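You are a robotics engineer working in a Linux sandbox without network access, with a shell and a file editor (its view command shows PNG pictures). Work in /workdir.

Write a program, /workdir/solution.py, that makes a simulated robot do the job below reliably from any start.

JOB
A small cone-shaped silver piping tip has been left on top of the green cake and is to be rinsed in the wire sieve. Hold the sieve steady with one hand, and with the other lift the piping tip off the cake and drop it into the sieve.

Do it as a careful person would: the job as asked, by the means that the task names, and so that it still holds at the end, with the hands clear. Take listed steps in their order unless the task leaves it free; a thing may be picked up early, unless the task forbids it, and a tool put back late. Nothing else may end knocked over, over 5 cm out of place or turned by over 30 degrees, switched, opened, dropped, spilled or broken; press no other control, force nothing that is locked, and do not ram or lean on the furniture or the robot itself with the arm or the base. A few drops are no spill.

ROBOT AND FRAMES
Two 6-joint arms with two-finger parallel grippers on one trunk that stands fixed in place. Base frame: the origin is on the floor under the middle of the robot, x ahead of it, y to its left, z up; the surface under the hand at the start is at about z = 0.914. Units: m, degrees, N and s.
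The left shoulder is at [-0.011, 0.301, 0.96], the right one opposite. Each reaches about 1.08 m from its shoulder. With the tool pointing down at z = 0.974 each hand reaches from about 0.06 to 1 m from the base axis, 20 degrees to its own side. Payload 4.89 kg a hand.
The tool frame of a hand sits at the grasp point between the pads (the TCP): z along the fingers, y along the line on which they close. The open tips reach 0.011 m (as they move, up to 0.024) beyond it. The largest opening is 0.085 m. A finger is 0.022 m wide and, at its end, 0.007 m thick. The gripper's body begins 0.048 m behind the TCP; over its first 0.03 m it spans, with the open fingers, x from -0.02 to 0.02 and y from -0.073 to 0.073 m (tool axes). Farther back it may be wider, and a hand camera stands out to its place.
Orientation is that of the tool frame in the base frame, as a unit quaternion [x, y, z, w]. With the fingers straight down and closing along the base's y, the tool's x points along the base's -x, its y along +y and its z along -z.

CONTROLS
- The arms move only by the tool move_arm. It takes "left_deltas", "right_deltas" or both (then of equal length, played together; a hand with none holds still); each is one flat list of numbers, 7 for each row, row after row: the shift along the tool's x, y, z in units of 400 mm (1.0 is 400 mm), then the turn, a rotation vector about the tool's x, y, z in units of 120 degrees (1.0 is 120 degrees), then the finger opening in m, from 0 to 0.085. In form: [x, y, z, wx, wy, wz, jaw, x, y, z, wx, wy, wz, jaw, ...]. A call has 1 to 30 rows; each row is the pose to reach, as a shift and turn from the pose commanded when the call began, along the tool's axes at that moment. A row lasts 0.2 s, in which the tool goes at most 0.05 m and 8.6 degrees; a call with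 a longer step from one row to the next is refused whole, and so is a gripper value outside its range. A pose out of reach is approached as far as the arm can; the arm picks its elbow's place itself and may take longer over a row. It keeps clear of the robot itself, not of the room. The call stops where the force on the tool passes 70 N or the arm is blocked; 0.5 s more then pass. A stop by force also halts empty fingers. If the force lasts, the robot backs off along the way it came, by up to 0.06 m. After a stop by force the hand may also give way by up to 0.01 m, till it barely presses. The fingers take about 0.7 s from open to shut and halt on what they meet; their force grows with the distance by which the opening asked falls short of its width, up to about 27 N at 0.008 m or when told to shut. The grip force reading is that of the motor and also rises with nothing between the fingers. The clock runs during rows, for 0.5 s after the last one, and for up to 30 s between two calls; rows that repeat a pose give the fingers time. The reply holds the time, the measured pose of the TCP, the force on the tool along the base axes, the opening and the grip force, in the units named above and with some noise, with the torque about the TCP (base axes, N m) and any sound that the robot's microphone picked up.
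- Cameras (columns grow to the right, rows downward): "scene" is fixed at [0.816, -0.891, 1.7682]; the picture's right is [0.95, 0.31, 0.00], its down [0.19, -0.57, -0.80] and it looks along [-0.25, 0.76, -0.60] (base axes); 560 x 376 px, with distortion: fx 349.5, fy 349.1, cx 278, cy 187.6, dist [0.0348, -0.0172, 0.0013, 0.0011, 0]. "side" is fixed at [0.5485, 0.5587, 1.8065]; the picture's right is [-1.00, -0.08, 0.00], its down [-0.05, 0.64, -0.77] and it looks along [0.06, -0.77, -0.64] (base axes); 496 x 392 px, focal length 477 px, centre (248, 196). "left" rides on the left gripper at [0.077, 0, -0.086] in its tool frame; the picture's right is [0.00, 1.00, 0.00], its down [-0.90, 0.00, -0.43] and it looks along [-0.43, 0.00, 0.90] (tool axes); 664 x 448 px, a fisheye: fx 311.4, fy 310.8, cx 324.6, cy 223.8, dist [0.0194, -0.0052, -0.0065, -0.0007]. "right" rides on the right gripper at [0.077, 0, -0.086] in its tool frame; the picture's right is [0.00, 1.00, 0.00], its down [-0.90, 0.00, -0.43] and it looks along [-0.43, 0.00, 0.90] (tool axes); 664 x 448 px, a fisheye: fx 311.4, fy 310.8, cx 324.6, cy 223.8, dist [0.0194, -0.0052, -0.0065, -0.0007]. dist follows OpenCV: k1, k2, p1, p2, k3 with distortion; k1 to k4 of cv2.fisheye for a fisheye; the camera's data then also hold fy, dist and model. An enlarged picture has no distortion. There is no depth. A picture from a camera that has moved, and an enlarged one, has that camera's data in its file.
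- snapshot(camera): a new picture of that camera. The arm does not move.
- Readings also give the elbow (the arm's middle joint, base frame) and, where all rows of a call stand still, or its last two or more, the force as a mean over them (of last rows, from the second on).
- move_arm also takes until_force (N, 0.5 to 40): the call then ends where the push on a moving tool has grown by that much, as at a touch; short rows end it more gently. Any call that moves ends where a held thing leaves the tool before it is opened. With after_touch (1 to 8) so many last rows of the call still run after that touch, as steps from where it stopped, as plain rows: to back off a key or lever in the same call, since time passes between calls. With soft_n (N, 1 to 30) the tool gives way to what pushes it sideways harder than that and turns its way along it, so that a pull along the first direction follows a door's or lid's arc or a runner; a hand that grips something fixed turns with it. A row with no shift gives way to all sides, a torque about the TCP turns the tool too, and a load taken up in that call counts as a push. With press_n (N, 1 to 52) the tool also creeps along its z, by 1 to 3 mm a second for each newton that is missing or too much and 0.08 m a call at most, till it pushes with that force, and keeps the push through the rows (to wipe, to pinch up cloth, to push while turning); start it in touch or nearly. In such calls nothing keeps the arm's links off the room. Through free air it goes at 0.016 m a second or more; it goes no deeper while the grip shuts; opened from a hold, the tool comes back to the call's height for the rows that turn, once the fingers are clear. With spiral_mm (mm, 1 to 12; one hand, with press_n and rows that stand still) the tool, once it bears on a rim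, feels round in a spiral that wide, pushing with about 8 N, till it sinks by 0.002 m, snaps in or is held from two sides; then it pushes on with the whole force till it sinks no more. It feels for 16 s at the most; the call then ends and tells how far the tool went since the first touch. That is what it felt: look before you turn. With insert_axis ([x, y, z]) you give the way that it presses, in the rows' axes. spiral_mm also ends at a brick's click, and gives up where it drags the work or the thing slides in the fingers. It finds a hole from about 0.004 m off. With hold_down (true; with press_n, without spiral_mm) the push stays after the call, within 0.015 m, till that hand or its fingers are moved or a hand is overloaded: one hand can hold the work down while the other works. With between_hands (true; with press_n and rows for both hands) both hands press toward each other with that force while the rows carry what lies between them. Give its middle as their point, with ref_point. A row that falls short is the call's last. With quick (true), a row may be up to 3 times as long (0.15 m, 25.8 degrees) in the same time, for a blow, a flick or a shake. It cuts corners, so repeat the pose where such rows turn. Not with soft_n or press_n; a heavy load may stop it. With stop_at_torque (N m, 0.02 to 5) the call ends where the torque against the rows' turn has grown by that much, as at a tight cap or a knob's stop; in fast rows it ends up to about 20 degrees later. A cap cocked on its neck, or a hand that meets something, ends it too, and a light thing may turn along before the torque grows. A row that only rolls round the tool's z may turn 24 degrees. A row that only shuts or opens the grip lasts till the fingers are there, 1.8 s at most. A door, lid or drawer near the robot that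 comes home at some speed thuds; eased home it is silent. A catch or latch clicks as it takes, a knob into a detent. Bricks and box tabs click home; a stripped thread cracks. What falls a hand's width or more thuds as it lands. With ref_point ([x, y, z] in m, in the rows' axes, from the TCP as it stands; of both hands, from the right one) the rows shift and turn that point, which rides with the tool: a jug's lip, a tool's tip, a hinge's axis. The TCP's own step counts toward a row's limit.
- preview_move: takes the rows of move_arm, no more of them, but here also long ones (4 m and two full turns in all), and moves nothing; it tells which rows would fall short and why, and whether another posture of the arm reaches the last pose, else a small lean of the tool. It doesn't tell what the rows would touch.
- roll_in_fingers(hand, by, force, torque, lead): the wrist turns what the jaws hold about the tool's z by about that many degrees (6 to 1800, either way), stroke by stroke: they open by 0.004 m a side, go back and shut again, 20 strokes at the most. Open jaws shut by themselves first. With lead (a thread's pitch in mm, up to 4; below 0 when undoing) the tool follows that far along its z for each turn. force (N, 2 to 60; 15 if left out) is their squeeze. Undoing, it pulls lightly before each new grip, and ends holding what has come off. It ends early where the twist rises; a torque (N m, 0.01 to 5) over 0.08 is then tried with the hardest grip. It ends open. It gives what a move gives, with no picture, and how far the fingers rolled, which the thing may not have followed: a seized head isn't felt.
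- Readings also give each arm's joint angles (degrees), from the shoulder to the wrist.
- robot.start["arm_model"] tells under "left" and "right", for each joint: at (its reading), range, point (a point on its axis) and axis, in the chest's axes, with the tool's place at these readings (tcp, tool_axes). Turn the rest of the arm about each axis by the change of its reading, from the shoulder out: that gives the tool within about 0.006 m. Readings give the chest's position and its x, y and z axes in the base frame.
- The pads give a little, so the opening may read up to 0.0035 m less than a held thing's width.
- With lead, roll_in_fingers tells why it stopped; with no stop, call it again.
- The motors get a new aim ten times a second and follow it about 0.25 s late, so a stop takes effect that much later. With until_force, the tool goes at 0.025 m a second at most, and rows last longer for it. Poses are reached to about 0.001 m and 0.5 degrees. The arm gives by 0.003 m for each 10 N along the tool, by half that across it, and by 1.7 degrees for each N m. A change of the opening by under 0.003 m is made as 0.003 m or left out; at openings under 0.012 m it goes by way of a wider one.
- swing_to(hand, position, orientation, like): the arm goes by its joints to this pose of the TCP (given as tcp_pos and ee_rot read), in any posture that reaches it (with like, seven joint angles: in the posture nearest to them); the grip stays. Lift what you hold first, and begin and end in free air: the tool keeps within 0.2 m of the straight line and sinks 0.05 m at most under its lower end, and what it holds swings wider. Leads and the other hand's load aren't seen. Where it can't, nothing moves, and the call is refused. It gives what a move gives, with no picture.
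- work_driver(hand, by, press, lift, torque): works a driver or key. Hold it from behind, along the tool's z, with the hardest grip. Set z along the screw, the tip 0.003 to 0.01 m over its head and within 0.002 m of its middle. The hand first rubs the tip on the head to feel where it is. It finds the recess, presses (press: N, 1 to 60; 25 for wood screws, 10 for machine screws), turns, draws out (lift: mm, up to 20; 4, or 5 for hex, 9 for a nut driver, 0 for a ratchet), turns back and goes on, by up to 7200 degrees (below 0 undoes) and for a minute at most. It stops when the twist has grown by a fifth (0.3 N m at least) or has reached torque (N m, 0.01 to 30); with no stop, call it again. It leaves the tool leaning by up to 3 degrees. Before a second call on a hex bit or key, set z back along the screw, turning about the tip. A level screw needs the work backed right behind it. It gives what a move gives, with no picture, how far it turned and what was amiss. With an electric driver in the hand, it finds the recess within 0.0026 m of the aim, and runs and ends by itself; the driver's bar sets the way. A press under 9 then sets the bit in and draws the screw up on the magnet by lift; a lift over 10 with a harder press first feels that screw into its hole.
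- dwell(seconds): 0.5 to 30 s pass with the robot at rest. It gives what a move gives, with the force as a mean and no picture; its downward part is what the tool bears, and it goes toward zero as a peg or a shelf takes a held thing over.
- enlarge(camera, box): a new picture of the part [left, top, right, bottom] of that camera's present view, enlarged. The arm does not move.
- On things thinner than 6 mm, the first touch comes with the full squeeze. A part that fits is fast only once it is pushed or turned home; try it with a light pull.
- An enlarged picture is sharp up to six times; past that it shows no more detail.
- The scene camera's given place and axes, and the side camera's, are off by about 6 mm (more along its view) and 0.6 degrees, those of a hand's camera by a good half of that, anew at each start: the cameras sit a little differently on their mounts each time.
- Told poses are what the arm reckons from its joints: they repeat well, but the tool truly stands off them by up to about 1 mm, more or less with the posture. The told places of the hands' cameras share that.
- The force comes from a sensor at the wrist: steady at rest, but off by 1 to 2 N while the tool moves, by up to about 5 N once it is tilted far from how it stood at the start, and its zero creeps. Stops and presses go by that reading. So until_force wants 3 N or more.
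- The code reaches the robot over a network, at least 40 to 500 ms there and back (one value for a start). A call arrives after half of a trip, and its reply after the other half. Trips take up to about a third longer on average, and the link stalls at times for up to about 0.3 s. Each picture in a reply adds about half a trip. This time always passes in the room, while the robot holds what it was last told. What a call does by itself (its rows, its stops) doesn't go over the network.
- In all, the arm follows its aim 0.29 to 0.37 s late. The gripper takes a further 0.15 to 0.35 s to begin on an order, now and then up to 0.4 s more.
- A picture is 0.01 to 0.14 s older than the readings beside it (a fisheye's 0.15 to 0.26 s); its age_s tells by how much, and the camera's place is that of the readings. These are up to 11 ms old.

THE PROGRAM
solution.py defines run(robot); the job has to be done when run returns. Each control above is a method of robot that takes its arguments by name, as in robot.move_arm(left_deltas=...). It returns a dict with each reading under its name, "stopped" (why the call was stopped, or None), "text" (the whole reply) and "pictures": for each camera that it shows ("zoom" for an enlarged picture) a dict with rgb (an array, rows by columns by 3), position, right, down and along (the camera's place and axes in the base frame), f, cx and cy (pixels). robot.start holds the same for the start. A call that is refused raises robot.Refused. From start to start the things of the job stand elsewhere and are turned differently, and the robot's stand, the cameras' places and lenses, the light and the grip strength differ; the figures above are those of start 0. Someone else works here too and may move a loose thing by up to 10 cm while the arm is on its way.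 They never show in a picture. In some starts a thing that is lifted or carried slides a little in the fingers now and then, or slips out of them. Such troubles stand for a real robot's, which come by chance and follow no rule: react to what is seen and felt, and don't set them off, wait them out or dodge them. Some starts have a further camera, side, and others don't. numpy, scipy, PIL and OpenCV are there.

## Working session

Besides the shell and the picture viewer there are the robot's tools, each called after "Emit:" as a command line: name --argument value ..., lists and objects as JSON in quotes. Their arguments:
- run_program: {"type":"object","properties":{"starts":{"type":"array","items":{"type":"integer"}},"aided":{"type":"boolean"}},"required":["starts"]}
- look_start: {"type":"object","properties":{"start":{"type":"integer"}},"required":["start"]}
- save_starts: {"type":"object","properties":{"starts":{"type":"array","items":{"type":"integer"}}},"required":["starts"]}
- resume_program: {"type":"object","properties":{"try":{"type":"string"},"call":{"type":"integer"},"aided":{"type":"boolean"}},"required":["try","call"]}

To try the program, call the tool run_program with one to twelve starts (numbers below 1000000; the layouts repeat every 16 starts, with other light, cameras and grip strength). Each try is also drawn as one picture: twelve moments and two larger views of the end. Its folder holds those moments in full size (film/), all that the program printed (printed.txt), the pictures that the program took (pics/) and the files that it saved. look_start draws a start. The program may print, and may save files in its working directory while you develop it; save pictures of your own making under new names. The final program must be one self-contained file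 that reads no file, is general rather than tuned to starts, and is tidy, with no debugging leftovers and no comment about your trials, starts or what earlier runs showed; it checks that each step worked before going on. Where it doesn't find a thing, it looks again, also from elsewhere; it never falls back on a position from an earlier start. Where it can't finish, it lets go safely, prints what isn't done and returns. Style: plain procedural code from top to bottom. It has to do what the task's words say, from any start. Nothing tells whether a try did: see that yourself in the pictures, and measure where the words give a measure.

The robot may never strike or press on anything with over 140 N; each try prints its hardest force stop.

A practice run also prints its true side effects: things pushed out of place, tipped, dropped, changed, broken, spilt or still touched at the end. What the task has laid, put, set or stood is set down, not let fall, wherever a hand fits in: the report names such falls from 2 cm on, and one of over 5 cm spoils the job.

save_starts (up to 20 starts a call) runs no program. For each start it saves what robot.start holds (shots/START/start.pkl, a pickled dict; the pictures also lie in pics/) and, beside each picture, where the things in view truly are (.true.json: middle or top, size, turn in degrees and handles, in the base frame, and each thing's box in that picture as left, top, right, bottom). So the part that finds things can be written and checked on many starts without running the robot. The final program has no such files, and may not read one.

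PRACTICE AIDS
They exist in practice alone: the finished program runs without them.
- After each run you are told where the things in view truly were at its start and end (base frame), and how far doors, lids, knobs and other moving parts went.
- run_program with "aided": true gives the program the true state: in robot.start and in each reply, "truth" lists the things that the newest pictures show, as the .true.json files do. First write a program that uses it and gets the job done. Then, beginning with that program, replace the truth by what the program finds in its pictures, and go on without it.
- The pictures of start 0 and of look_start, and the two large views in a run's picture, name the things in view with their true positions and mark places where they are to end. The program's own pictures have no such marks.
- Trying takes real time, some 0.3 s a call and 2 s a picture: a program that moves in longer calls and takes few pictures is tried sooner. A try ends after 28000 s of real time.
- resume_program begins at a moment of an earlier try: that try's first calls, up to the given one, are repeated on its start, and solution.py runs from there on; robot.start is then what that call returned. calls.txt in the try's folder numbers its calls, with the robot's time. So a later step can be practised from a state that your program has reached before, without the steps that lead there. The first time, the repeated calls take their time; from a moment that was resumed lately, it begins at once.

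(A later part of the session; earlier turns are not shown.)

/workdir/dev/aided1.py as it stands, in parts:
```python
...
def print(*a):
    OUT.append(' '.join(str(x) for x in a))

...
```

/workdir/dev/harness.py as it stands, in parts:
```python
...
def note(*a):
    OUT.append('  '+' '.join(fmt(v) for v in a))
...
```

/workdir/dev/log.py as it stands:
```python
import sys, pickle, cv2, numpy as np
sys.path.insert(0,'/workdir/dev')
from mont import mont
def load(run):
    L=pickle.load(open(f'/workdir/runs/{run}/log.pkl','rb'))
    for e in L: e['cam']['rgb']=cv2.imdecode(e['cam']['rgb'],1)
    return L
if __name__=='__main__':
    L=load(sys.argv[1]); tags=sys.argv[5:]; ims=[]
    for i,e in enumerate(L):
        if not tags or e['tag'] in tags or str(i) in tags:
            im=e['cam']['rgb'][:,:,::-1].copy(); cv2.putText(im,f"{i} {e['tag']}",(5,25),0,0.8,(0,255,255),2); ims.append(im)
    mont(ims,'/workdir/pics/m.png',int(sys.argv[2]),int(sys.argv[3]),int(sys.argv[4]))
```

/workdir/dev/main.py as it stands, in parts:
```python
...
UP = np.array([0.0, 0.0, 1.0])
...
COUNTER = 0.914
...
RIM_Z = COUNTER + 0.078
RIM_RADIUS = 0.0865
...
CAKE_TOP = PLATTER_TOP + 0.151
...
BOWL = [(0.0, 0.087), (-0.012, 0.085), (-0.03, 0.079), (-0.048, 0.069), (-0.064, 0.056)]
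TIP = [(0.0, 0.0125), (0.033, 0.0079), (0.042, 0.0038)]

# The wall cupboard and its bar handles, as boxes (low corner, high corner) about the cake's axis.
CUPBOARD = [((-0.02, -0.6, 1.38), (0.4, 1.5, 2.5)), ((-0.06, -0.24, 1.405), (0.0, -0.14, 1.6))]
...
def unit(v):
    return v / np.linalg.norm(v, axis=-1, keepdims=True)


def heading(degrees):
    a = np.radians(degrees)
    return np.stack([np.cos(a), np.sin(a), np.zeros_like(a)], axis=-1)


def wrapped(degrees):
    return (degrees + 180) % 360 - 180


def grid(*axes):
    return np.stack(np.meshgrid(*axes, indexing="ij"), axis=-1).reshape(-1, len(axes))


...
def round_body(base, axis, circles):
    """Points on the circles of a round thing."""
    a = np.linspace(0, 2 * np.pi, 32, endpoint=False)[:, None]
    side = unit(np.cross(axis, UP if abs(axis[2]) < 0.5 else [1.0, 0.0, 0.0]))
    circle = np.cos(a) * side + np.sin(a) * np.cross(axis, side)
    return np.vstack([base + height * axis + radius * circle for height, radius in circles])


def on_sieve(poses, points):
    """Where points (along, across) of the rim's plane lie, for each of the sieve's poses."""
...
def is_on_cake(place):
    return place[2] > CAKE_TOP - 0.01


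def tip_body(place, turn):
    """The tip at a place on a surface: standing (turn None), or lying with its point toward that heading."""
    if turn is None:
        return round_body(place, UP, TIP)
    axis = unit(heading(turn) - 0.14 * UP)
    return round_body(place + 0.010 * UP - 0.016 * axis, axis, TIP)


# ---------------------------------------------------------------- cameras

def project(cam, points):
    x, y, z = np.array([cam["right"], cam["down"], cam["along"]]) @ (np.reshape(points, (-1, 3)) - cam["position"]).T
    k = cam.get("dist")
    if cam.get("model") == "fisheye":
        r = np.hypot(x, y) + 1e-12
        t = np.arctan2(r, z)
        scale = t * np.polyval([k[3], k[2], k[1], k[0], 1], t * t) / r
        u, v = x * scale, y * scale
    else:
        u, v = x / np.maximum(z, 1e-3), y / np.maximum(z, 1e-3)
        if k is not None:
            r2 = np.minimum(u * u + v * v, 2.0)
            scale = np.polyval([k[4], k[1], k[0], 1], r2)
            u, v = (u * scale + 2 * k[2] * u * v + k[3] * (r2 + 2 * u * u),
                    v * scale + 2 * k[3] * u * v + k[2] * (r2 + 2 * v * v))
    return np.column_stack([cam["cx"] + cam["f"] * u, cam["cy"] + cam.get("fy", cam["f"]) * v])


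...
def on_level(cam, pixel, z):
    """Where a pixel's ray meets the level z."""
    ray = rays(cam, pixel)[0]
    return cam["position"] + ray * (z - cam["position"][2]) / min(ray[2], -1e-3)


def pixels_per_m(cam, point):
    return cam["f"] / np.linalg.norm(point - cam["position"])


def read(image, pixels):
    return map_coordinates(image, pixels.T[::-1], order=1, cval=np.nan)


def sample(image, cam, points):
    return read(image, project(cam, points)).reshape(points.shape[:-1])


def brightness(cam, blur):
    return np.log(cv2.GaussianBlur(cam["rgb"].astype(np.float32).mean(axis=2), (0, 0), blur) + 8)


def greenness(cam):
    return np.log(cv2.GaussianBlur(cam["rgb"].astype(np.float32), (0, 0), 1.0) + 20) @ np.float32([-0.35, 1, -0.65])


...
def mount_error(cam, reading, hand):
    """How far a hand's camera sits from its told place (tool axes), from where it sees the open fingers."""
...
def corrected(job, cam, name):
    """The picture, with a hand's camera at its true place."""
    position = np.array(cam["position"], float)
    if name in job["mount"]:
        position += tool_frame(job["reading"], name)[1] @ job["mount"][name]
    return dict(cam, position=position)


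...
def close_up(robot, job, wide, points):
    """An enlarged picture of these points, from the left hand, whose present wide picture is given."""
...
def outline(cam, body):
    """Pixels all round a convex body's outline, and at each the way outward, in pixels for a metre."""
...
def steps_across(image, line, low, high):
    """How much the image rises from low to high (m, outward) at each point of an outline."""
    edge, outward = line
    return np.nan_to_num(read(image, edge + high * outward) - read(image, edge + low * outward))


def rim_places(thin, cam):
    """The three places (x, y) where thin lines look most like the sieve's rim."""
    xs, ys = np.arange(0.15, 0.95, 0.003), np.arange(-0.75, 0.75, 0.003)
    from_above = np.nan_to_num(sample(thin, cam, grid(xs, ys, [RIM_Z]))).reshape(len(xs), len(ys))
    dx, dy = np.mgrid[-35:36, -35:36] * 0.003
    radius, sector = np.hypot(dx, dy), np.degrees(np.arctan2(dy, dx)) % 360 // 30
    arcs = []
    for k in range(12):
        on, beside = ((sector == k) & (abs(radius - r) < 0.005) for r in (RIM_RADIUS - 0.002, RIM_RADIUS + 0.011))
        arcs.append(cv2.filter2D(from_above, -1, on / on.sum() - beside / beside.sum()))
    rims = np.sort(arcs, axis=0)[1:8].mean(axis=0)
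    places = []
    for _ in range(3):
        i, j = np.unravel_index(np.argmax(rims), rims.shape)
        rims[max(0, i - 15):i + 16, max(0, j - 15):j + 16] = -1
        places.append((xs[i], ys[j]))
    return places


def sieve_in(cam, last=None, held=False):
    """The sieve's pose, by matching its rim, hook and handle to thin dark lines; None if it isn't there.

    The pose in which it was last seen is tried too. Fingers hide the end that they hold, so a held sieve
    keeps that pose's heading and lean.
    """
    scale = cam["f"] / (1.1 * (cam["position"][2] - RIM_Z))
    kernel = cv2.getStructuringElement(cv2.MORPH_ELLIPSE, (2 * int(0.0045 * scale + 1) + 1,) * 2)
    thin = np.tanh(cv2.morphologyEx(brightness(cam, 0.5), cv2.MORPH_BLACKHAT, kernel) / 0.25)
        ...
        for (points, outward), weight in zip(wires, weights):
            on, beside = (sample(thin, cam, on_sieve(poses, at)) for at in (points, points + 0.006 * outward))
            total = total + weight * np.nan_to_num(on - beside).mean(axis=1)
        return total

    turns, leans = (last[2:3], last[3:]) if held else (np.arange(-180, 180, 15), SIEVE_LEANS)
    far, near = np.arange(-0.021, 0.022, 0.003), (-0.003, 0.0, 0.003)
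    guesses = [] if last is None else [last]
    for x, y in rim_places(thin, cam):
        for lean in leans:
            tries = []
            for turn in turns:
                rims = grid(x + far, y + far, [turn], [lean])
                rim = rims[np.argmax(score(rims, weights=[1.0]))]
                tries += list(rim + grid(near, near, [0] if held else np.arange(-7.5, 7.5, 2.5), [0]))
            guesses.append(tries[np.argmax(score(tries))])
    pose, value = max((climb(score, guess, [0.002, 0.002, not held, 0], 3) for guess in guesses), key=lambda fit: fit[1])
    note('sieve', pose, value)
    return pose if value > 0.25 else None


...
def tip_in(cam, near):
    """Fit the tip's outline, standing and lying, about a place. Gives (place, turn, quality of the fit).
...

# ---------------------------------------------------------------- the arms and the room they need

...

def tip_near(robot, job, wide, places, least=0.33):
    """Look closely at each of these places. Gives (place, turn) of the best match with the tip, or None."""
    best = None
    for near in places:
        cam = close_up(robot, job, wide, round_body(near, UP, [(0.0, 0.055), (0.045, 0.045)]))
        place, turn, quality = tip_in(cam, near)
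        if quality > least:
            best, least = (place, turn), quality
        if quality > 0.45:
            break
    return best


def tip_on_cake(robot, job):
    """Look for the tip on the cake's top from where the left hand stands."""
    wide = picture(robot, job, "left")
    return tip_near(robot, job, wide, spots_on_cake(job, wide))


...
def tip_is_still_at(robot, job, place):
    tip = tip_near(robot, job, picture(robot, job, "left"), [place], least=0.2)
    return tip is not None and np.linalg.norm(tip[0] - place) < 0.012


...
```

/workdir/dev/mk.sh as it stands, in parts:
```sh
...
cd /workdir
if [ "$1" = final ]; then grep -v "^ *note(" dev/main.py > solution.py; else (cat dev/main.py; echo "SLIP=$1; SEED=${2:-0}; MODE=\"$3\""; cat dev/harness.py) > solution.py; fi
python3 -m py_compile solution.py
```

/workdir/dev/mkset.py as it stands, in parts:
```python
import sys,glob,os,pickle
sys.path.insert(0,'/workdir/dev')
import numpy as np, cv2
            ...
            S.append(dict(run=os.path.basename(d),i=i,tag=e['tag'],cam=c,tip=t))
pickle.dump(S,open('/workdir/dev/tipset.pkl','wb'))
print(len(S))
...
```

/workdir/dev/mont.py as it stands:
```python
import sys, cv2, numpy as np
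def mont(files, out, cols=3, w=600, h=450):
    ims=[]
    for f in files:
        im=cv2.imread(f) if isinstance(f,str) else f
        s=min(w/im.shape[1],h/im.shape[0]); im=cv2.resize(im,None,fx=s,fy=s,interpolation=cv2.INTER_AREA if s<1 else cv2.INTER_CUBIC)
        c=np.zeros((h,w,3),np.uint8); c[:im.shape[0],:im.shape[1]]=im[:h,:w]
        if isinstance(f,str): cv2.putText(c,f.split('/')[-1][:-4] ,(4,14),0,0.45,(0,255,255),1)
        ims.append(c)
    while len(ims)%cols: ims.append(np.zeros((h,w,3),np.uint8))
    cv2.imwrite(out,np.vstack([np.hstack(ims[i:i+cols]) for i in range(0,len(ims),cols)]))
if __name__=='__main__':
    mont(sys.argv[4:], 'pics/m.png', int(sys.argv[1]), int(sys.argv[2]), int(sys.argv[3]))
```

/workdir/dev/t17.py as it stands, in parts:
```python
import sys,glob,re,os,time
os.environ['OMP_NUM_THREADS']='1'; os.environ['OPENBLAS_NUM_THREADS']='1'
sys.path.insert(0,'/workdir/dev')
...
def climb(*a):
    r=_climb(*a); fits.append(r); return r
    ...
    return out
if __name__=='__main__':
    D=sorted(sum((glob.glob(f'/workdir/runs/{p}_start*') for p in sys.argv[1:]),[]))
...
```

```bash
cd /workdir && cat > dev/t18.py <<'E'
import sys,os,pickle,time
os.environ['OMP_NUM_THREADS']='1'; os.environ['OPENBLAS_NUM_THREADS']='1'
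sys.path.insert(0,'/workdir/dev')
import numpy as np, cv2
cv2.setNumThreads(1)
import main as M
from main import *
from multiprocessing import Pool
M.note=lambda *a: None
S=pickle.load(open('/workdir/dev/tipset.pkl','rb'))
def cases():
    out=[]; g=np.random.default_rng(1)
    for k,s in enumerate(S):
        c=s['cam']; h,w=cv2.imdecode(c['rgb'],1).shape[:2]; t=s['tip']
        if t is None: continue
        z=CAKE_TOP if t['centre'][2]>1.2 else COUNTER
        tr=np.r_[t['centre'][:2],z]
        px=project(c,round_body(tr,UP,[(0,0.015),(0.04,0.01)]))
        vis=px.min()>0 and px[:,0].max()<w and px[:,1].max()<h
        if vis and t['centre'][2]>0.9 and abs(t['centre'][2]-0.94)>0.008: out.append((k,'pos',tr+np.r_[g.uniform(-.012,.012,2),0],tr,t['tilt']>30))
        mid=on_level(c,[w/2,h/2],z+0.02)*[1,1,0]+z*UP
        if np.linalg.norm(mid-tr)>0.06 and np.linalg.norm(mid-c['position'])<0.5: out.append((k,'neg',mid,tr,False))
    return out
def fit(c,near): return M.tip_in(c,near)
def work(a):
    k,kind,near,tr,lying=a; c=dict(S[k]['cam']); c['rgb']=cv2.imdecode(c['rgb'],1)
    t0=time.process_time(); p,turn,q=fit(c,near)
    return k,kind,lying,p-tr,turn,q,time.process_time()-t0
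def report(R):
    pos=[r for r in R if r[1]=='pos']; neg=[r for r in R if r[1]=='neg' and np.linalg.norm(r[3])>0.025]
    for r in pos:
        if np.linalg.norm(r[3])>0.011 or (r[4] is not None)!=r[2] : print('BAD',r[0],S[r[0]]['run'],S[r[0]]['i'],r[2],np.round(r[3],4),r[4],round(r[5],3))
    for name,P in (('stand',[r for r in pos if not r[2]]),('lie',[r for r in pos if r[2]])):
        print(name,len(P),'low',[(r[0],round(r[5],2)) for r in sorted(P,key=lambda r:r[5])[:8]],'med',np.round(np.median([r[5] for r in P]),2),'err',np.round(np.mean([r[3] for r in P],0),4),np.round(np.std([r[3] for r in P],0),4))
    print('neg',len(neg),[(r[0],round(r[5],2),r[4] is not None) for r in sorted(neg,key=lambda r:-r[5])[:8]],'t',np.mean([r[6] for r in R]))
def go(sub=1):
    C=cases()
    C=[c for j,c in enumerate(C) if c[1]=='neg' or c[4] or c[3][0]>0.89 or j%sub==0]
    with Pool(2) as P: R=P.map(work,C,4)
    report(R)
if __name__=='__main__': go(4)
E
time python3 dev/t18.py
```

```text
BAD 64 008_start6 25 True [-0.0159  0.0015  0.    ] None 0.208
BAD 94 009_start9 39 True [-0.0284 -0.0199  0.    ] -97.0 0.323
BAD 105 011_start9 24 False [-0.0158  0.0011  0.    ] None 0.254
BAD 260 017_start31 36 False [ 0.0292 -0.0284  0.    ] -106.0 0.289
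stand 99 low [(105, np.float32(0.25)), (260, np.float32(0.29)), (193, np.float32(0.38)), (280, np.float32(0.38)), (229, np.float32(0.4)), (175, np.float32(0.43)), (192, np.float32(0.43)), (190, np.float32(0.45))] med 0.63 err [-0.0021 -0.      0.    ] [0.0048 0.003  0.    ]
lie 20 low [(64, np.float32(0.21)), (94, np.float32(0.32)), (95, np.float32(0.33)), (84, np.float32(0.4)), (85, np.float32(0.44)), (48, np.float32(0.46)), (47, np.float32(0.47)), (65, np.float32(0.47))] med 0.5 err [-0.0037 -0.0016  0.    ] [0.0074 0.0057 0.    ]
neg 15 [(108, np.float32(0.29), True), (196, np.float32(0.26), True), (130, np.float32(0.23), False), (34, np.float32(0.22), True), (237, np.float32(0.21), True), (158, np.float32(0.2), True), (125, np.float32(0.19), True), (257, np.float32(0.19), True)] t 1.7406792134776117
real	2m3.803s
user	3m57.083s
sys	0m1.435s
```

```bash
cd /workdir && cat > dev/t19.py <<'E'
from t18 import *
import t18
P=dict(w=0.0,thr=6,col=2.0,hp=0.0006)
def tip_in(cam, near):
    along = unit((near - cam["position"]) * [1, 1, 0])
    across = np.cross(UP, along)
    scale = pixels_per_m(cam, near)
    edges=0
    for fine,wt in ((brightness(cam, 1.0),1),(greenness(cam),P['col'])):
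        if not wt: continue
        down, right = np.gradient(fine - cv2.GaussianBlur(fine, (0, 0), max(2.0, P['hp'] * scale)))
        g=(right+1j*down)
        edges=edges+(g/np.median(np.abs(g)+1e-5))**2*(wt if wt<1 else 1)
    size=np.sqrt(np.abs(edges))
    edges=edges/(size**2+1e-9)*np.tanh(size/P['thr'])
    images = {reach: (*[cv2.GaussianBlur(part.astype(np.float32), (0, 0), max(0.7,0.6 * reach * scale)) for part in (edges.real,edges.imag)], brightness(cam, 0.4 * reach * scale))
              for reach in (0.002, 0.001, 0.0005)}
    def placed(t):
        return near + t[0] * along + t[1] * across, t[2] if lying else None
    def quality(t):
        line = outline(cam, tip_body(*placed(t)))
        n=unit(line[1])@[1,1j]
        e=np.nan_to_num(((read(images[reach][0],line[0])+1j*read(images[reach][1],line[0]))/n**2).real).mean()
        if not is_on_cake(near) or not P['w']:
            return e
        return (1-P['w']) * e + P['w'] * np.tanh(steps_across(images[reach][2], line, -reach, reach) / 0.12).mean()*(0.0005/reach)**0.5
    def score(tries):
        return [quality(t) for t in tries]
    fits = []
    for lying in (False, True):
        reach = 0.002
        tries = grid(np.arange(-0.036, 0.037, 0.004), np.arange(-0.03, 0.031, 0.003),
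                     np.arange(-180, 180, 20) if lying else [0])
        best = tries[np.argmax(score(tries))]
        for reach in images:
            best, value = climb(score, best, reach * np.array([1, 0.5, 3000 * lying]), 1)
        fits.append((*placed(best), float(value)))
        if value > 0.45:
            break
    return max(fits, key=lambda fit: fit[2])
t18.fit=tip_in
if __name__=='__main__':
    for a in sys.argv[1:]:
        P.update(eval('dict('+a+')')); print(P); go(8)
E
cd dev && time python3 t19.py "w=0" "w=0.25" "w=0,col=0"
```

```text
{'w': 0, 'thr': 6, 'col': 2.0, 'hp': 0.0006}
BAD 59 008_start4 37 True [-0.0096 -0.0095  0.    ] None 0.458
BAD 61 008_start4 41 True [-0.0095 -0.0094  0.    ] None 0.457
BAD 84 009_start7 29 True [0.0146 0.0174 0.    ] -141.5 0.225
BAD 94 009_start9 39 True [-0.0481 -0.0033  0.    ] None 0.391
BAD 96 009_start9 43 True [-0.0244 -0.0003  0.    ] -97.0 0.343
BAD 105 011_start9 24 False [-0.0037  0.0208  0.    ] -6.0 0.406
BAD 119 012_start4 24 False [0.0333 0.0007 0.    ] None 0.403
BAD 122 012_start6 23 False [0.0267 0.0002 0.    ] None 0.435
BAD 260 017_start31 36 False [0.022  0.0003 0.    ] None 0.47
BAD 263 017_start31 50 False [0.0189 0.0001 0.    ] None 0.486
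stand 74 low [(175, 0.34), (193, 0.35), (190, 0.39), (119, 0.4), (192, 0.4), (105, 0.41), (213, 0.42), (122, 0.44)] med 0.6 err [-0.001   0.0006  0.    ] [0.0072 0.0025 0.    ]
lie 20 low [(84, 0.22), (96, 0.34), (94, 0.39), (61, 0.46), (59, 0.46), (49, 0.47), (85, 0.53), (65, 0.56)] med 0.6 err [-0.0044 -0.001   0.    ] [0.0127 0.0055 0.    ]
neg 14 [(108, 0.34, True), (237, 0.33, True), (34, 0.27, True), (130, 0.22, False), (257, 0.2, True), (125, 0.2, True), (190, 0.17, True), (158, 0.15, True)] t 1.7230567749816517
{'w': 0.25, 'thr': 6, 'col': 2.0, 'hp': 0.0006}
BAD 59 008_start4 37 True [-0.0096 -0.0095  0.    ] None 0.458
BAD 61 008_start4 41 True [-0.0095 -0.0094  0.    ] None 0.457
BAD 84 009_start7 29 True [0.0146 0.0174 0.    ] -141.5 0.225
BAD 94 009_start9 39 True [-0.0481 -0.0033  0.    ] None 0.391
BAD 96 009_start9 43 True [-0.0244 -0.0003  0.    ] -97.0 0.343
BAD 119 012_start4 24 False [0.0158 0.0002 0.    ] None 0.477
stand 74 low [(105, 0.36), (193, 0.38), (175, 0.39), (190, 0.41), (192, 0.43), (280, 0.44), (229, 0.46), (119, 0.48)] med 0.62 err [-0.0023  0.0003  0.    ] [0.004  0.0009 0.    ]
lie 20 low [(84, 0.22), (96, 0.34), (94, 0.39), (61, 0.46), (59, 0.46), (49, 0.47), (85, 0.53), (115, 0.55)] med 0.6 err [-0.0049 -0.0006  0.    ] [0.0126 0.0058 0.    ]
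neg 14 [(108, 0.29, True), (34, 0.27, True), (257, 0.25, False), (130, 0.25, False), (237, 0.2, True), (125, 0.18, True), (190, 0.09, True), (158, 0.08, True)] t 1.5622901542201837
{'w': 0, 'thr': 6, 'col': 0, 'hp': 0.0006}
BAD 59 008_start4 37 True [-0.0096 -0.0095  0.    ] None 0.461
BAD 61 008_start4 41 True [-0.0095 -0.0094  0.    ] None 0.458
BAD 84 009_start7 29 True [0.0131 0.0154 0.    ] -143.0 0.228
BAD 94 009_start9 39 True [-0.0481 -0.0033  0.    ] None 0.384
BAD 96 009_start9 43 True [-0.0241 -0.0018  0.    ] -97.0 0.33
BAD 105 011_start9 24 False [-0.0043  0.0205  0.    ] -6.0 0.366
BAD 119 012_start4 24 False [0.0223 0.0003 0.    ] None 0.416
BAD 122 012_start6 23 False [0.0242 0.0001 0.    ] None 0.426
BAD 205 015_start35 22 False [ 0.0427 -0.0003  0.    ] None 0.27
BAD 260 017_start31 36 False [0.022  0.0003 0.    ] None 0.461
BAD 263 017_start31 50 False [0.0189 0.0001 0.    ] None 0.476
stand 74 low [(205, 0.27), (193, 0.34), (175, 0.34), (105, 0.37), (190, 0.38), (192, 0.39), (213, 0.41), (280, 0.42)] med 0.59 err [-0.0006  0.0005  0.    ] [0.0082 0.0025 0.    ]
lie 20 low [(84, 0.23), (96, 0.33), (94, 0.38), (48, 0.41), (49, 0.45), (61, 0.46), (59, 0.46), (115, 0.52)] med 0.55 err [-0.0043 -0.0004  0.    ] [0.0127 0.0055 0.    ]
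neg 14 [(237, 0.31, True), (108, 0.3, True), (34, 0.27, True), (130, 0.21, False), (257, 0.2, True), (125, 0.18, True), (158, 0.17, True), (190, 0.15, True)] t 1.2695205836055046
real	4m23.652s
user	8m24.967s
sys	0m4.795s
```

```bash
cd /workdir/dev && cat > t20.py <<'E'
from t18 import *
from mont import mont
ims=[]
for k in map(int,sys.argv[1:]):
    s=S[k]; c=dict(s['cam']); im=cv2.imdecode(c['rgb'],1); c['rgb']=im; t=s['tip']
    z=CAKE_TOP if t['centre'][2]>1.2 else COUNTER; tr=np.r_[t['centre'][:2],z]
    p,turn,q=M.tip_in(c,tr)
    px=project(c,round_body(tr,UP,[(0,0.03),(0.05,0.03)])); lo=np.maximum(px.min(0),0).astype(int); hi=px.max(0).astype(int)
    o=im[:,:,::-1].copy()
    for e in outline(c,tip_body(p,turn))[0][::2]: cv2.circle(o,tuple(int(round(v)) for v in e),1,(0,0,255),-1)
    o=o[lo[1]:hi[1],lo[0]:hi[0]].copy(); o=cv2.resize(o,None,fx=440/max(o.shape),fy=440/max(o.shape),interpolation=cv2.INTER_CUBIC)
    cv2.putText(o,f"{k} {np.round((p-tr)[:2]*1e3)} {q:.2f}",(5,20),0,0.6,(0,255,255),2); ims.append(o)
mont(ims,'/workdir/pics/m.png',4,440,440)
E
python3 t20.py 1 122 119 260 193 175 105 59 84 94 96 64
```

```text
(no output)
```

View /workdir/pics/m.png

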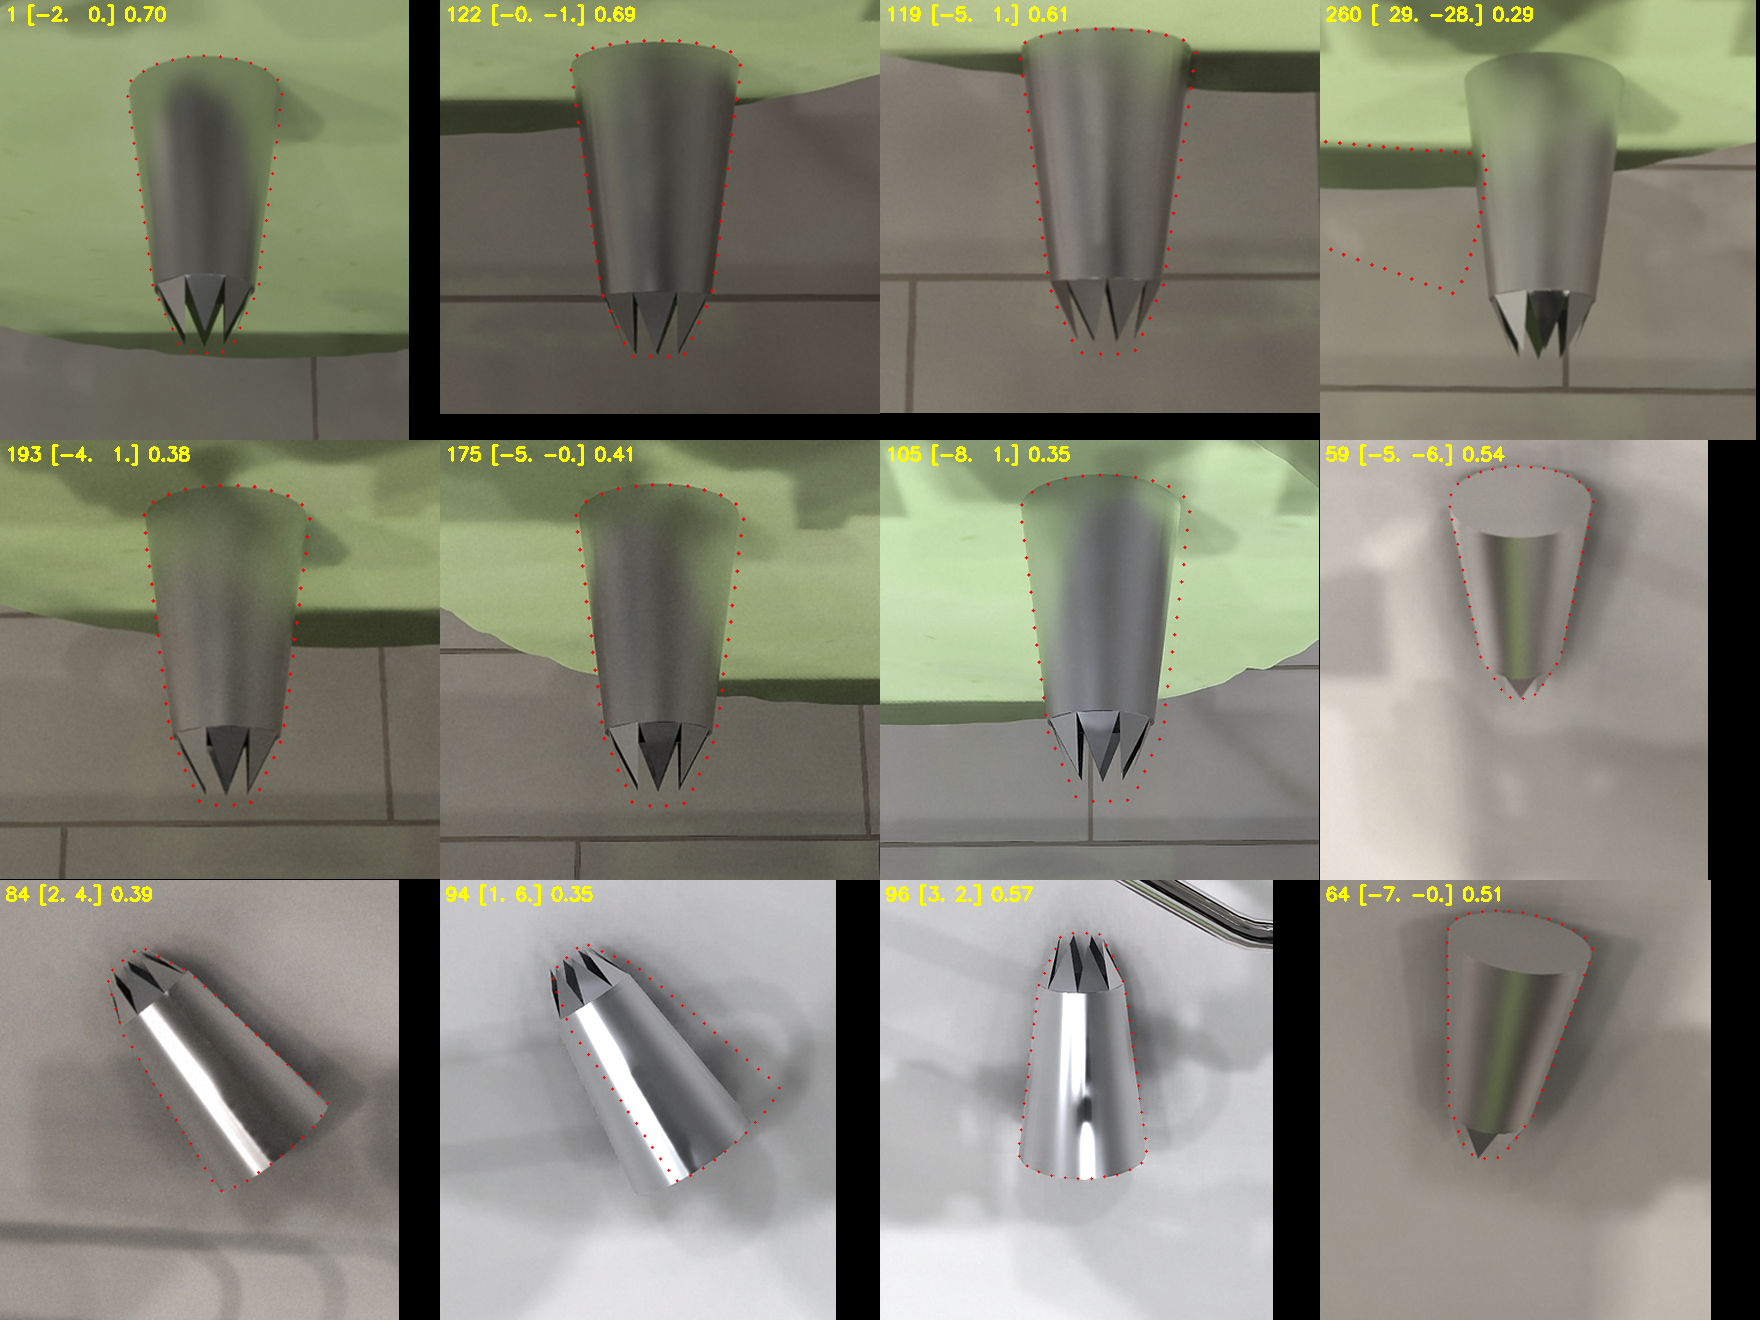

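```bash
cd /workdir && cat > dev/t19.py <<'E'
from t18 import *
import t18
P=dict(w=0.25,c=0.3,thr=6,cthr=12,hp=0.0006,n=3,dz=0,stop=0.55,un=0.0)
TEETH=[(0.035,0.005),(0.038,0.003)]
def body(place,turn,circles):
    if turn is None: return round_body(place, UP, circles)
    axis = unit(heading(turn) - 0.14 * UP)
    return round_body(place + 0.010 * UP - 0.016 * axis, axis, circles)
def tip_in(cam, near):
    along = unit((near - cam["position"]) * [1, 1, 0])
    across = np.cross(UP, along)
    scale = pixels_per_m(cam, near)
    fine=brightness(cam, 1.0)
    down, right = np.gradient(fine - cv2.GaussianBlur(fine, (0, 0), max(2.0, P['hp'] * scale)))
    size=np.hypot(down,right); size/=np.median(size)+1e-5
    a=2*np.arctan2(down,right); sharp=np.tanh(size/P['thr'])
    maps=[sharp*np.cos(a),sharp*np.sin(a),np.tanh(size/P['cthr']),fine]
    images = {reach: [cv2.GaussianBlur(m.astype(np.float32), (0, 0), max(0.7,(0.6 if j<3 else 0.4) * reach * scale)) for j,m in enumerate(maps)] for reach in (0.002, 0.001, 0.0005)}
    def placed(t):
        return near + t[0] * along + t[1] * across + t[3]*UP, t[2] if lying else None
    def quality(t):
        c,s,busy,light=images[reach]
        line = outline(cam, body(*placed(t),TIP))
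        n=2*np.arctan2(line[1][:,1],line[1][:,0])
        e=np.nan_to_num(read(c,line[0])*np.cos(n)+read(s,line[0])*np.sin(n)).mean()
        teeth=np.nan_to_num(sample(busy,cam,body(*placed(t),TEETH)[::2])).mean()
        k=(0.0005/reach)**0.5
        if not is_on_cake(near): return (1-P['c'])*e+P['c']*teeth*k
        return (1-P['w']-P['c']) * e + k*P['c']*teeth + k*P['w'] * np.tanh(steps_across(light, line, -reach, reach) / 0.12).mean()
    def score(tries):
        return [quality(t) for t in tries]
    fits = []
    for lying in (False, True):
        reach = 0.002
        tries = grid(np.arange(-0.036, 0.037, 0.004), np.arange(-0.03, 0.031, 0.003),
                     np.arange(-180, 180, 20) if lying else [0],[0])
        values=np.array(score(tries))
        for _ in range(P['n']):
            best = tries[np.argmax(values)]
            values[np.all(np.abs(tries-best)<[0.009,0.004,30,1],axis=1)]=-1
            for reach in images:
                best, value = climb(score, best, reach * np.array([1, 0.5, 3000 * lying,P['dz']*(not lying)]), 1)
            fits.append((*placed(best*[1,1,1,0]), float(value)))
        if max(f[2] for f in fits) > P['stop']:
            break
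    return max(fits, key=lambda fit: fit[2])
t18.fit=tip_in
if __name__=='__main__':
    for a in sys.argv[1:]:
        P.update(eval('dict('+a+')')); print(P); go(8)
E
cd dev && time python3 t19.py "dz=0" "dz=0.4"
```

```text
{'w': 0.25, 'c': 0.3, 'thr': 6, 'cthr': 12, 'hp': 0.0006, 'n': 3, 'dz': 0, 'stop': 0.55, 'un': 0.0}
stand 74 low [(193, 0.42), (175, 0.46), (190, 0.46), (192, 0.48), (105, 0.49), (280, 0.51), (229, 0.52), (191, 0.55)] med 0.65 err [-0.0025  0.0003  0.    ] [0.0034 0.0009 0.    ]
lie 20 low [(84, 0.5), (85, 0.5), (65, 0.51), (61, 0.54), (59, 0.55), (58, 0.56), (115, 0.56), (60, 0.57)] med 0.59 err [-0.0015 -0.0007  0.    ] [0.0041 0.0037 0.    ]
neg 13 [(108, 0.3, True), (125, 0.29, False), (237, 0.27, True), (34, 0.26, True), (130, 0.21, False), (190, 0.13, True), (158, 0.12, False), (271, 0.01, True)] t 2.4245267733577975
{'w': 0.25, 'c': 0.3, 'thr': 6, 'cthr': 12, 'hp': 0.0006, 'n': 3, 'dz': 0.4, 'stop': 0.55, 'un': 0.0}
stand 74 low [(193, 0.51), (192, 0.53), (191, 0.57), (175, 0.59), (229, 0.6), (190, 0.6), (159, 0.6), (280, 0.6)] med 0.68 err [0.0002 0.0002 0.    ] [0.0016 0.0009 0.    ]
lie 20 low [(84, 0.5), (85, 0.5), (65, 0.51), (61, 0.54), (59, 0.55), (58, 0.56), (115, 0.56), (60, 0.57)] med 0.59 err [-0.0015 -0.0007  0.    ] [0.0041 0.0037 0.    ]
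neg 13 [(125, 0.37, False), (108, 0.3, True), (237, 0.27, True), (34, 0.26, True), (130, 0.21, False), (190, 0.13, False), (158, 0.12, False), (271, 0.01, True)] t 3.047648158256881
real	5m12.740s
user	10m1.515s
sys	0m3.578s
```

```bash
cd /workdir && python3 - <<'E'
p='dev/main.py'
s=open(p).read()
def rep(a,b):
    global s
    assert s.count(a)==1,(a,s.count(a))
    s=s.replace(a,b)
rep('''TIP = [(0.0, 0.0125), (0.033, 0.0079), (0.042, 0.0038)]
''','''TIP = [(0.0, 0.0125), (0.033, 0.0079), (0.042, 0.0038)]
TEETH = [(0.035, 0.005), (0.038, 0.003)]  # inside the star at the tip's point
''')
old=s[s.index("def tip_body("):s.index("# ---------------------------------------------------------------- cameras")]
rep(old,'''def tip_body(place, turn, circles):
    """Circles of the tip at a place on a surface: standing (turn None), or lying with its point toward that heading."""
    if turn is None:
        return round_body(place, UP, circles)
    axis = unit(heading(turn) - 0.14 * UP)
    return round_body(place + 0.010 * UP - 0.016 * axis, axis, circles)


''')
old=s[s.index("def tip_in("):s.index("# ---------------------------------------------------------------- the arms")]
rep(old,'''def edge_maps(cam, scale):
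    """Sharp edges, as cosine and sine of twice their direction; the strongest of them; and the brightness."""
    light = brightness(cam, 1.0)
    down, right = np.gradient(light - cv2.GaussianBlur(light, (0, 0), max(2.0, 0.0006 * scale)))
    size, twice = np.hypot(down, right), 2 * np.arctan2(down, right)
    size /= np.median(size) + 1e-5
    return np.tanh(size / 6) * np.cos(twice), np.tanh(size / 6) * np.sin(twice), np.tanh(size / 12), light


def tip_likeness(cam, maps, reach, place, turn):
    """The tip's outline is sharp, unlike a shadow's, and its teeth are full of edges. On the cake it is also dark."""
    cosine, sine, strong, light = maps
    edge, outward = outline(cam, tip_body(place, turn, TIP))
    twice = 2 * np.arctan2(outward[:, 1], outward[:, 0])
    sharp = np.nan_to_num(read(cosine, edge) * np.cos(twice) + read(sine, edge) * np.sin(twice)).mean()
    teeth = np.nan_to_num(sample(strong, cam, tip_body(place, turn, TEETH))).mean()
    fade = np.sqrt(0.0005 / reach)  # blur thins the outline's share, so the others go down with it
    if not is_on_cake(place):
        return 0.7 * sharp + 0.3 * fade * teeth
    dark = np.tanh(steps_across(light, (edge, outward), -reach, reach) / 0.12).mean()
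    return 0.45 * sharp + fade * (0.3 * teeth + 0.25 * dark)


def tip_in(cam, near):
    """Fit the tip, standing and lying, about a place, from coarse to fine. Gives (place, turn, likeness)."""
    along = unit((near - cam["position"]) * [1, 1, 0])
    axes = np.array([along, np.cross(UP, along), UP])
    scale = pixels_per_m(cam, near)
    fine = edge_maps(cam, scale)
    maps = {reach: [cv2.GaussianBlur(image, (0, 0), max(0.7, 0.55 * reach * scale)) for image in fine]
            for reach in (0.002, 0.001, 0.0005)}

    def score(tries):
        places = near + np.clip(tries[:, :3], [-1, -1, -0.003], [1, 1, 0.003]) @ axes
        return np.array([tip_likeness(cam, maps[reach], reach, place, turn if lying else None)
                         for place, turn in zip(places, tries[:, 3])])

    fits = []
    for lying in (False, True):
        reach = 0.002
        tries = grid(np.arange(-0.036, 0.037, 0.004), np.arange(-0.03, 0.031, 0.003), [0.0],
                     np.arange(-180, 180, 20) if lying else [0])
        values = score(tries)
        for _ in range(3):
            best = tries[np.argmax(values)]
            values[np.all(np.abs(tries - best) < [0.009, 0.004, 1, 30], axis=1)] = -1
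            for reach in maps:
                best, value = climb(score, best, reach * np.array([1, 0.5, 0, 3000] if lying else [1, 0.5, 0.4, 0]), 1)
            fits.append((near + best[:2] @ axes[:2], best[3] if lying else None, value))
        if max(fit[2] for fit in fits) > GOOD_LIKENESS:
            break
    note('tip', *max(fits, key=lambda fit: fit[2]))
    return max(fits, key=lambda fit: fit[2])


''')
rep('''TEETH = [(0.035, 0.005), (0.038, 0.003)]  # inside the star at the tip's point
''','''TEETH = [(0.035, 0.005), (0.038, 0.003)]  # inside the star at the tip's point
LEAST_LIKENESS, GOOD_LIKENESS = 0.39, 0.55
''')
old=s[s.index("def tip_near("):s.index("def tip_on_cake(")]
rep(old,'''def tip_near(robot, job, wide, places, least=LEAST_LIKENESS):
    """Look closely at each of these places. Gives (place, turn) of the best match with the tip, or None."""
    best = None
    for near in places:
        cam = close_up(robot, job, wide, round_body(near, UP, [(0.0, 0.055), (0.045, 0.045)]))
        place, turn, likeness = tip_in(cam, near)
        if likeness > least:
            best, least = (place, turn), likeness
        if likeness > GOOD_LIKENESS:
            break
    return best


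''')
rep('''[place], least=0.2)
    return tip is not None and np.linalg.norm(tip[0] - place) < 0.012''','''[place], least=0.3)
    return tip is not None and np.linalg.norm(tip[0] - place) < 0.02''')
old=s[s.index("def rim_places("):s.index("def sieve_in(")]
rep(old,'''def rim_places(thin, cam):
    """The three places (x, y) where thin lines look most like the sieve's rim, level or leaning any way."""
    xs, ys = np.arange(0.15, 0.95, 0.003), np.arange(-0.75, 0.75, 0.003)
    heights = RIM_Z + 0.0075 + 0.01 * np.arange(-3, 4)
    layers = np.nan_to_num(sample(thin, cam, grid(xs, ys, heights))).reshape(len(xs), len(ys), -1)
    dx, dy = np.mgrid[-35:36, -35:36] * 0.003
    radius, sector = np.hypot(dx, dy), np.degrees(np.arctan2(dy, dx)) % 360 // 30
    arcs = []
    for k in range(12):
        on, beside = ((sector == k) & (abs(radius - r) < 0.005) for r in (RIM_RADIUS - 0.003, RIM_RADIUS + 0.01))
        arcs.append(cv2.filter2D(layers, -1, on / on.sum() - beside / beside.sum()))
    leaning = np.round(3 + 3 * np.cos(np.radians(30 * np.arange(12)))).astype(int)
    shapes = [np.full(12, 2)] + [np.roll(leaning, k) for k in range(12)]  # the layer that each sector lies in
    rims = np.max([np.sort([arc[..., layer] for arc, layer in zip(arcs, shape)], axis=0)[1:8].mean(axis=0)
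                   for shape in shapes], axis=0)
    places = []
    for _ in range(3):
        i, j = np.unravel_index(np.argmax(rims), rims.shape)
        rims[max(0, i - 15):i + 16, max(0, j - 15):j + 16] = -1
        places.append((xs[i], ys[j]))
    return places


''')
open(p,'w').write(s)
E
sed -i 's/e\[.tag.\].endswith(.find_sieve.))/e["tag"].endswith("find_sieve") or (e["tag"].startswith("left") and e["tag"].endswith("look_at_sieve") and i<5))/' dev/t17.py && time python3 dev/t17.py 011 013 015 017
```

```text
('011_start9', 2, 'run/find_sieve', True) [0.005, 0.75, 0.0, 0.258, 0.047]
('013_start8', 0, 'run/find_sieve', True) [0.003, 0.75, 0.0, 0.384, 0.091]
('015_start38', 0, 'run/find_sieve', False) [0.587, 53.0, 0.0, 0.175, 0.013]
('017_start43', 0, 'run/find_sieve', True) [0.472, 146.0, 0.0, 0.145, 0.002]
('017_start43', 1, 'run/find_sieve', True) [0.008, 0.25, 0.0, 0.28, 0.089]
('017_start9', 2, 'run/find_sieve', True) [0.005, 1.0, 0.0, 0.251, 0.04]
205 bad 6 minv [0.14477012 0.17523828 0.25123185 0.25795877 0.2798295  0.3630059 ] margin [0.00194097 0.11443799 0.17498875 0.21813199]
real	3m55.548s
user	7m27.942s
sys	0m12.077s
```

```bash
cd /workdir/dev && time python3 -c "
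from t18 import *
go(2)"
```

```text
stand 150 low [(223, np.float64(0.49)), (193, np.float64(0.51)), (192, np.float64(0.53)), (201, np.float64(0.54)), (83, np.float64(0.55)), (26, np.float64(0.56)), (229, np.float64(0.56)), (217, np.float64(0.57))] med 0.7 err [0.     0.0001 0.    ] [0.0017 0.0009 0.    ]
lie 20 low [(84, np.float64(0.5)), (85, np.float64(0.51)), (65, np.float64(0.51)), (61, np.float64(0.55)), (59, np.float64(0.56)), (58, np.float64(0.56)), (115, np.float64(0.57)), (60, np.float64(0.57))] med 0.59 err [-0.0015 -0.0007  0.    ] [0.0041 0.0037 0.    ]
neg 13 [(125, np.float64(0.35), False), (108, np.float64(0.3), True), (237, np.float64(0.27), True), (34, np.float64(0.26), True), (130, np.float64(0.21), False), (190, np.float64(0.13), True), (158, np.float64(0.12), False), (264, np.float64(0.01), True)] t 3.0044652114108117
real	4m44.630s
user	9m18.794s
sys	0m2.235s
```

```bash
cd /workdir && python3 - <<'E'
p='dev/main.py'
s=open(p).read()
def rep(a,b):
    global s
    assert s.count(a)==1,(a,s.count(a))
    s=s.replace(a,b)
old=s[s.index("def rim_places("):s.index("def sieve_in(")]
rep(old,'''def rim_places(thin, cam, leans):
    """For each lean, the three places where thin lines look most like the sieve's rim, as (x, y, lean)."""
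    xs, ys, zs = np.arange(0.2, 0.85, 0.003), np.arange(-0.7, 0.7, 0.003), RIM_Z + np.arange(-0.02, 0.045, 0.01)
    layers = np.nan_to_num(sample(thin, cam, grid(xs, ys, zs))).reshape(len(xs), len(ys), len(zs))
    dx, dy = np.mgrid[-35:36, -35:36] * 0.003
    radius, sector = np.hypot(dx, dy), np.degrees(np.arctan2(dy, dx)) % 360 // 30
    arcs = []
    for k in range(12):
        on, beside = ((sector == k) & (abs(radius - r) < 0.005) for r in (RIM_RADIUS - 0.002, RIM_RADIUS + 0.011))
        arcs.append(cv2.filter2D(layers, -1, on / on.sum() - beside / beside.sum()))
    places = []
    for lean in leans:
        heights = on_sieve([0, 0, 0, lean], RIM_RADIUS * heading(np.arange(0.0, 360.0, 30.0))[:, :2])[0, :, 2]
        levels = np.abs(heights[:, None] - zs).argmin(axis=1)
        rings = [[arc[..., level] for arc, level in zip(arcs, np.roll(levels, k))] for k in range(12)]
        rims = np.sort(rings, axis=1)[:, 1:8].mean(axis=1).max(axis=0)
        for _ in range(3):
            i, j = np.unravel_index(np.argmax(rims), rims.shape)
            rims[max(0, i - 15):i + 16, max(0, j - 15):j + 16] = -1
            places.append((xs[i], ys[j], lean))
    return places


''')
rep('''    for x, y in rim_places(thin, cam):
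        for lean in leans:
            tries = []
            for turn in turns:
                rims = grid(x + far, y + far, [turn], [lean])
                rim = rims[np.argmax(score(rims, weights=[1.0]))]
                tries += list(rim + grid(near, near, [0] if held else np.arange(-7.5, 7.5, 2.5), [0]))
            guesses.append(tries[np.argmax(score(tries))])
''','''    for x, y, lean in rim_places(thin, cam, leans):
        tries = []
        for turn in turns:
            rims = grid(x + far, y + far, [turn], [lean])
            rim = rims[np.argmax(score(rims, weights=[1.0]))]
            tries += list(rim + grid(near, near, [0] if held else np.arange(-7.5, 7.5, 2.5), [0]))
        guesses.append(tries[np.argmax(score(tries))])
''')
open(p,'w').write(s)
E
time python3 dev/t17.py 011 013 015 016 017
```

```text
('011_start9', 2, 'run/find_sieve', True) [0.005, 0.75, 0.0, 0.258, 0.047]
('013_start8', 0, 'run/find_sieve', True) [0.003, 0.75, 0.0, 0.384, 0.091]
('017_start43', 0, 'run/find_sieve', True) [0.004, 0.75, 0.0, 0.244, 0.021]
('017_start43', 1, 'run/find_sieve', True) [0.008, 0.25, 0.0, 0.28, 0.089]
('017_start9', 2, 'run/find_sieve', True) [0.005, 1.0, 0.0, 0.251, 0.04]
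279 bad 5 minv [0.24398698 0.25123185 0.25795877 0.2798295  0.3630059  0.36492264] margin [0.02120744 0.1173158  0.18278416 0.2260536 ]
real	4m31.791s
user	8m21.905s
sys	0m24.391s
```

```bash
cd /workdir && sed -i 's/return pose if value > 0.25 else None/return pose if value > 0.22 else None/' dev/main.py && ls shots | wc -l && ls shots | tr '\n' ' ' && cat > dev/t21.py <<'E'
import sys,glob,os,pickle,json
os.environ['OMP_NUM_THREADS']='1'; os.environ['OPENBLAS_NUM_THREADS']='1'
sys.path.insert(0,'/workdir/dev')
import numpy as np, cv2
cv2.setNumThreads(1)
import main as M
from multiprocessing import Pool
vals=[]
M.note=lambda *a: vals.append(a)
def work(d):
    st=pickle.load(open(d+'/start.pkl','rb')); T=None
    for f in glob.glob(d+'/pics/*.true.json'):
        j=json.load(open(f)); j=j if isinstance(j,list) else j.get('things',j)
        for t in j:
            if t['name']=='sieve': T=t
    tr=np.array(T['centre'])-0.062*M.heading(T['yaw']); out=[]
    for h in ('right','left'):
        job=dict(reading=st,mount={h:M.mount_error(st['pictures'][h],st,h)})
        M.sieve_in(M.corrected(job,st['pictures'][h],h)); p,v=vals[-1][1:]
        out.append((np.linalg.norm(p[:2]-tr[:2]),abs(M.wrapped(p[2]-T['yaw'])),p[3],v))
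    return os.path.basename(d),np.array(out)
if __name__=='__main__':
    with Pool(2) as P: R=P.map(work,sorted(glob.glob('/workdir/shots/*')))
    for n,o in R:
        if o[:,0].max()>0.015 or o[:,1].max()>4 or o[:,2].max()>7 or o[:,3].min()<0.3: print(n,np.round(o,3).tolist())
    print(len(R),np.sort([o[0,3] for n,o in R])[:8].round(2),np.sort([o[1,3] for n,o in R])[:8].round(2))
E
time python3 dev/t21.py
```

```text
16
0 1 10 11 12 13 14 15 2 3 4 5 6 7 8 9 4 [[0.007, 0.25, 6.3, 0.42], [0.004, 0.5, 6.3, 0.299]]
16 [0.38 0.39 0.42 0.42 0.42 0.46 0.48 0.5 ] [0.3  0.34 0.34 0.34 0.35 0.38 0.39 0.4 ]
real	0m35.428s
user	1m4.780s
sys	0m3.426s
```

Emit:
save_starts --starts '[200,201,202,203,204,205,206,207,208,209,210,211,212,213,214,215,216,217,218,219]'

```text
shots/200: start.pkl, pics/000_scene.true.json, pics/000_right.true.json, pics/000_left.true.json, pics/000_side.true.json
shots/201: start.pkl, pics/000_scene.true.json, pics/000_right.true.json, pics/000_left.true.json, pics/000_side.true.json
shots/202: start.pkl, pics/000_scene.true.json, pics/000_right.true.json, pics/000_left.true.json, pics/000_side.true.json
shots/203: start.pkl, pics/000_scene.true.json, pics/000_right.true.json, pics/000_left.true.json, pics/000_side.true.json
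shots/204: start.pkl, pics/000_scene.true.json, pics/000_right.true.json, pics/000_left.true.json, pics/000_side.true.json
shots/205: start.pkl, pics/000_scene.true.json, pics/000_right.true.json, pics/000_left.true.json, pics/000_side.true.json
shots/206: start.pkl, pics/000_scene.true.json, pics/000_right.true.json, pics/000_left.true.json, pics/000_side.true.json
shots/207: start.pkl, pics/000_scene.true.json, pics/000_right.true.json, pics/000_left.true.json, pics/000_side.true.json
shots/208: start.pkl, pics/000_scene.true.json, pics/000_right.true.json, pics/000_left.true.json, pics/000_side.true.json
shots/209: start.pkl, pics/000_scene.true.json, pics/000_right.true.json, pics/000_left.true.json, pics/000_side.true.json
shots/210: start.pkl, pics/000_scene.true.json, pics/000_right.true.json, pics/000_left.true.json, pics/000_side.true.json
shots/211: start.pkl, pics/000_scene.true.json, pics/000_right.true.json, pics/000_left.true.json, pics/000_side.true.json
shots/212: start.pkl, pics/000_scene.true.json, pics/000_right.true.json, pics/000_left.true.json, pics/000_side.true.json
shots/213: start.pkl, pics/000_scene.true.json, pics/000_right.true.json, pics/000_left.true.json, pics/000_side.true.json
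shots/214: start.pkl, pics/000_scene.true.json, pics/000_right.true.json, pics/000_left.true.json, pics/000_side.true.json
shots/215: start.pkl, pics/000_scene.true.json, pics/000_right.true.json, pics/000_left.true.json, pics/000_side.true.json
shots/216: start.pkl, pics/000_scene.true.json, pics/000_right.true.json, pics/000_left.true.json, pics/000_side.true.json
shots/217: start.pkl, pics/000_scene.true.json, pics/000_right.true.json, pics/000_left.true.json, pics/000_side.true.json
shots/218: start.pkl, pics/000_scene.true.json, pics/000_right.true.json, pics/000_left.true.json, pics/000_side.true.json
shots/219: start.pkl, pics/000_scene.true.json, pics/000_right.true.json, pics/000_left.true.json, pics/000_side.true.json
```

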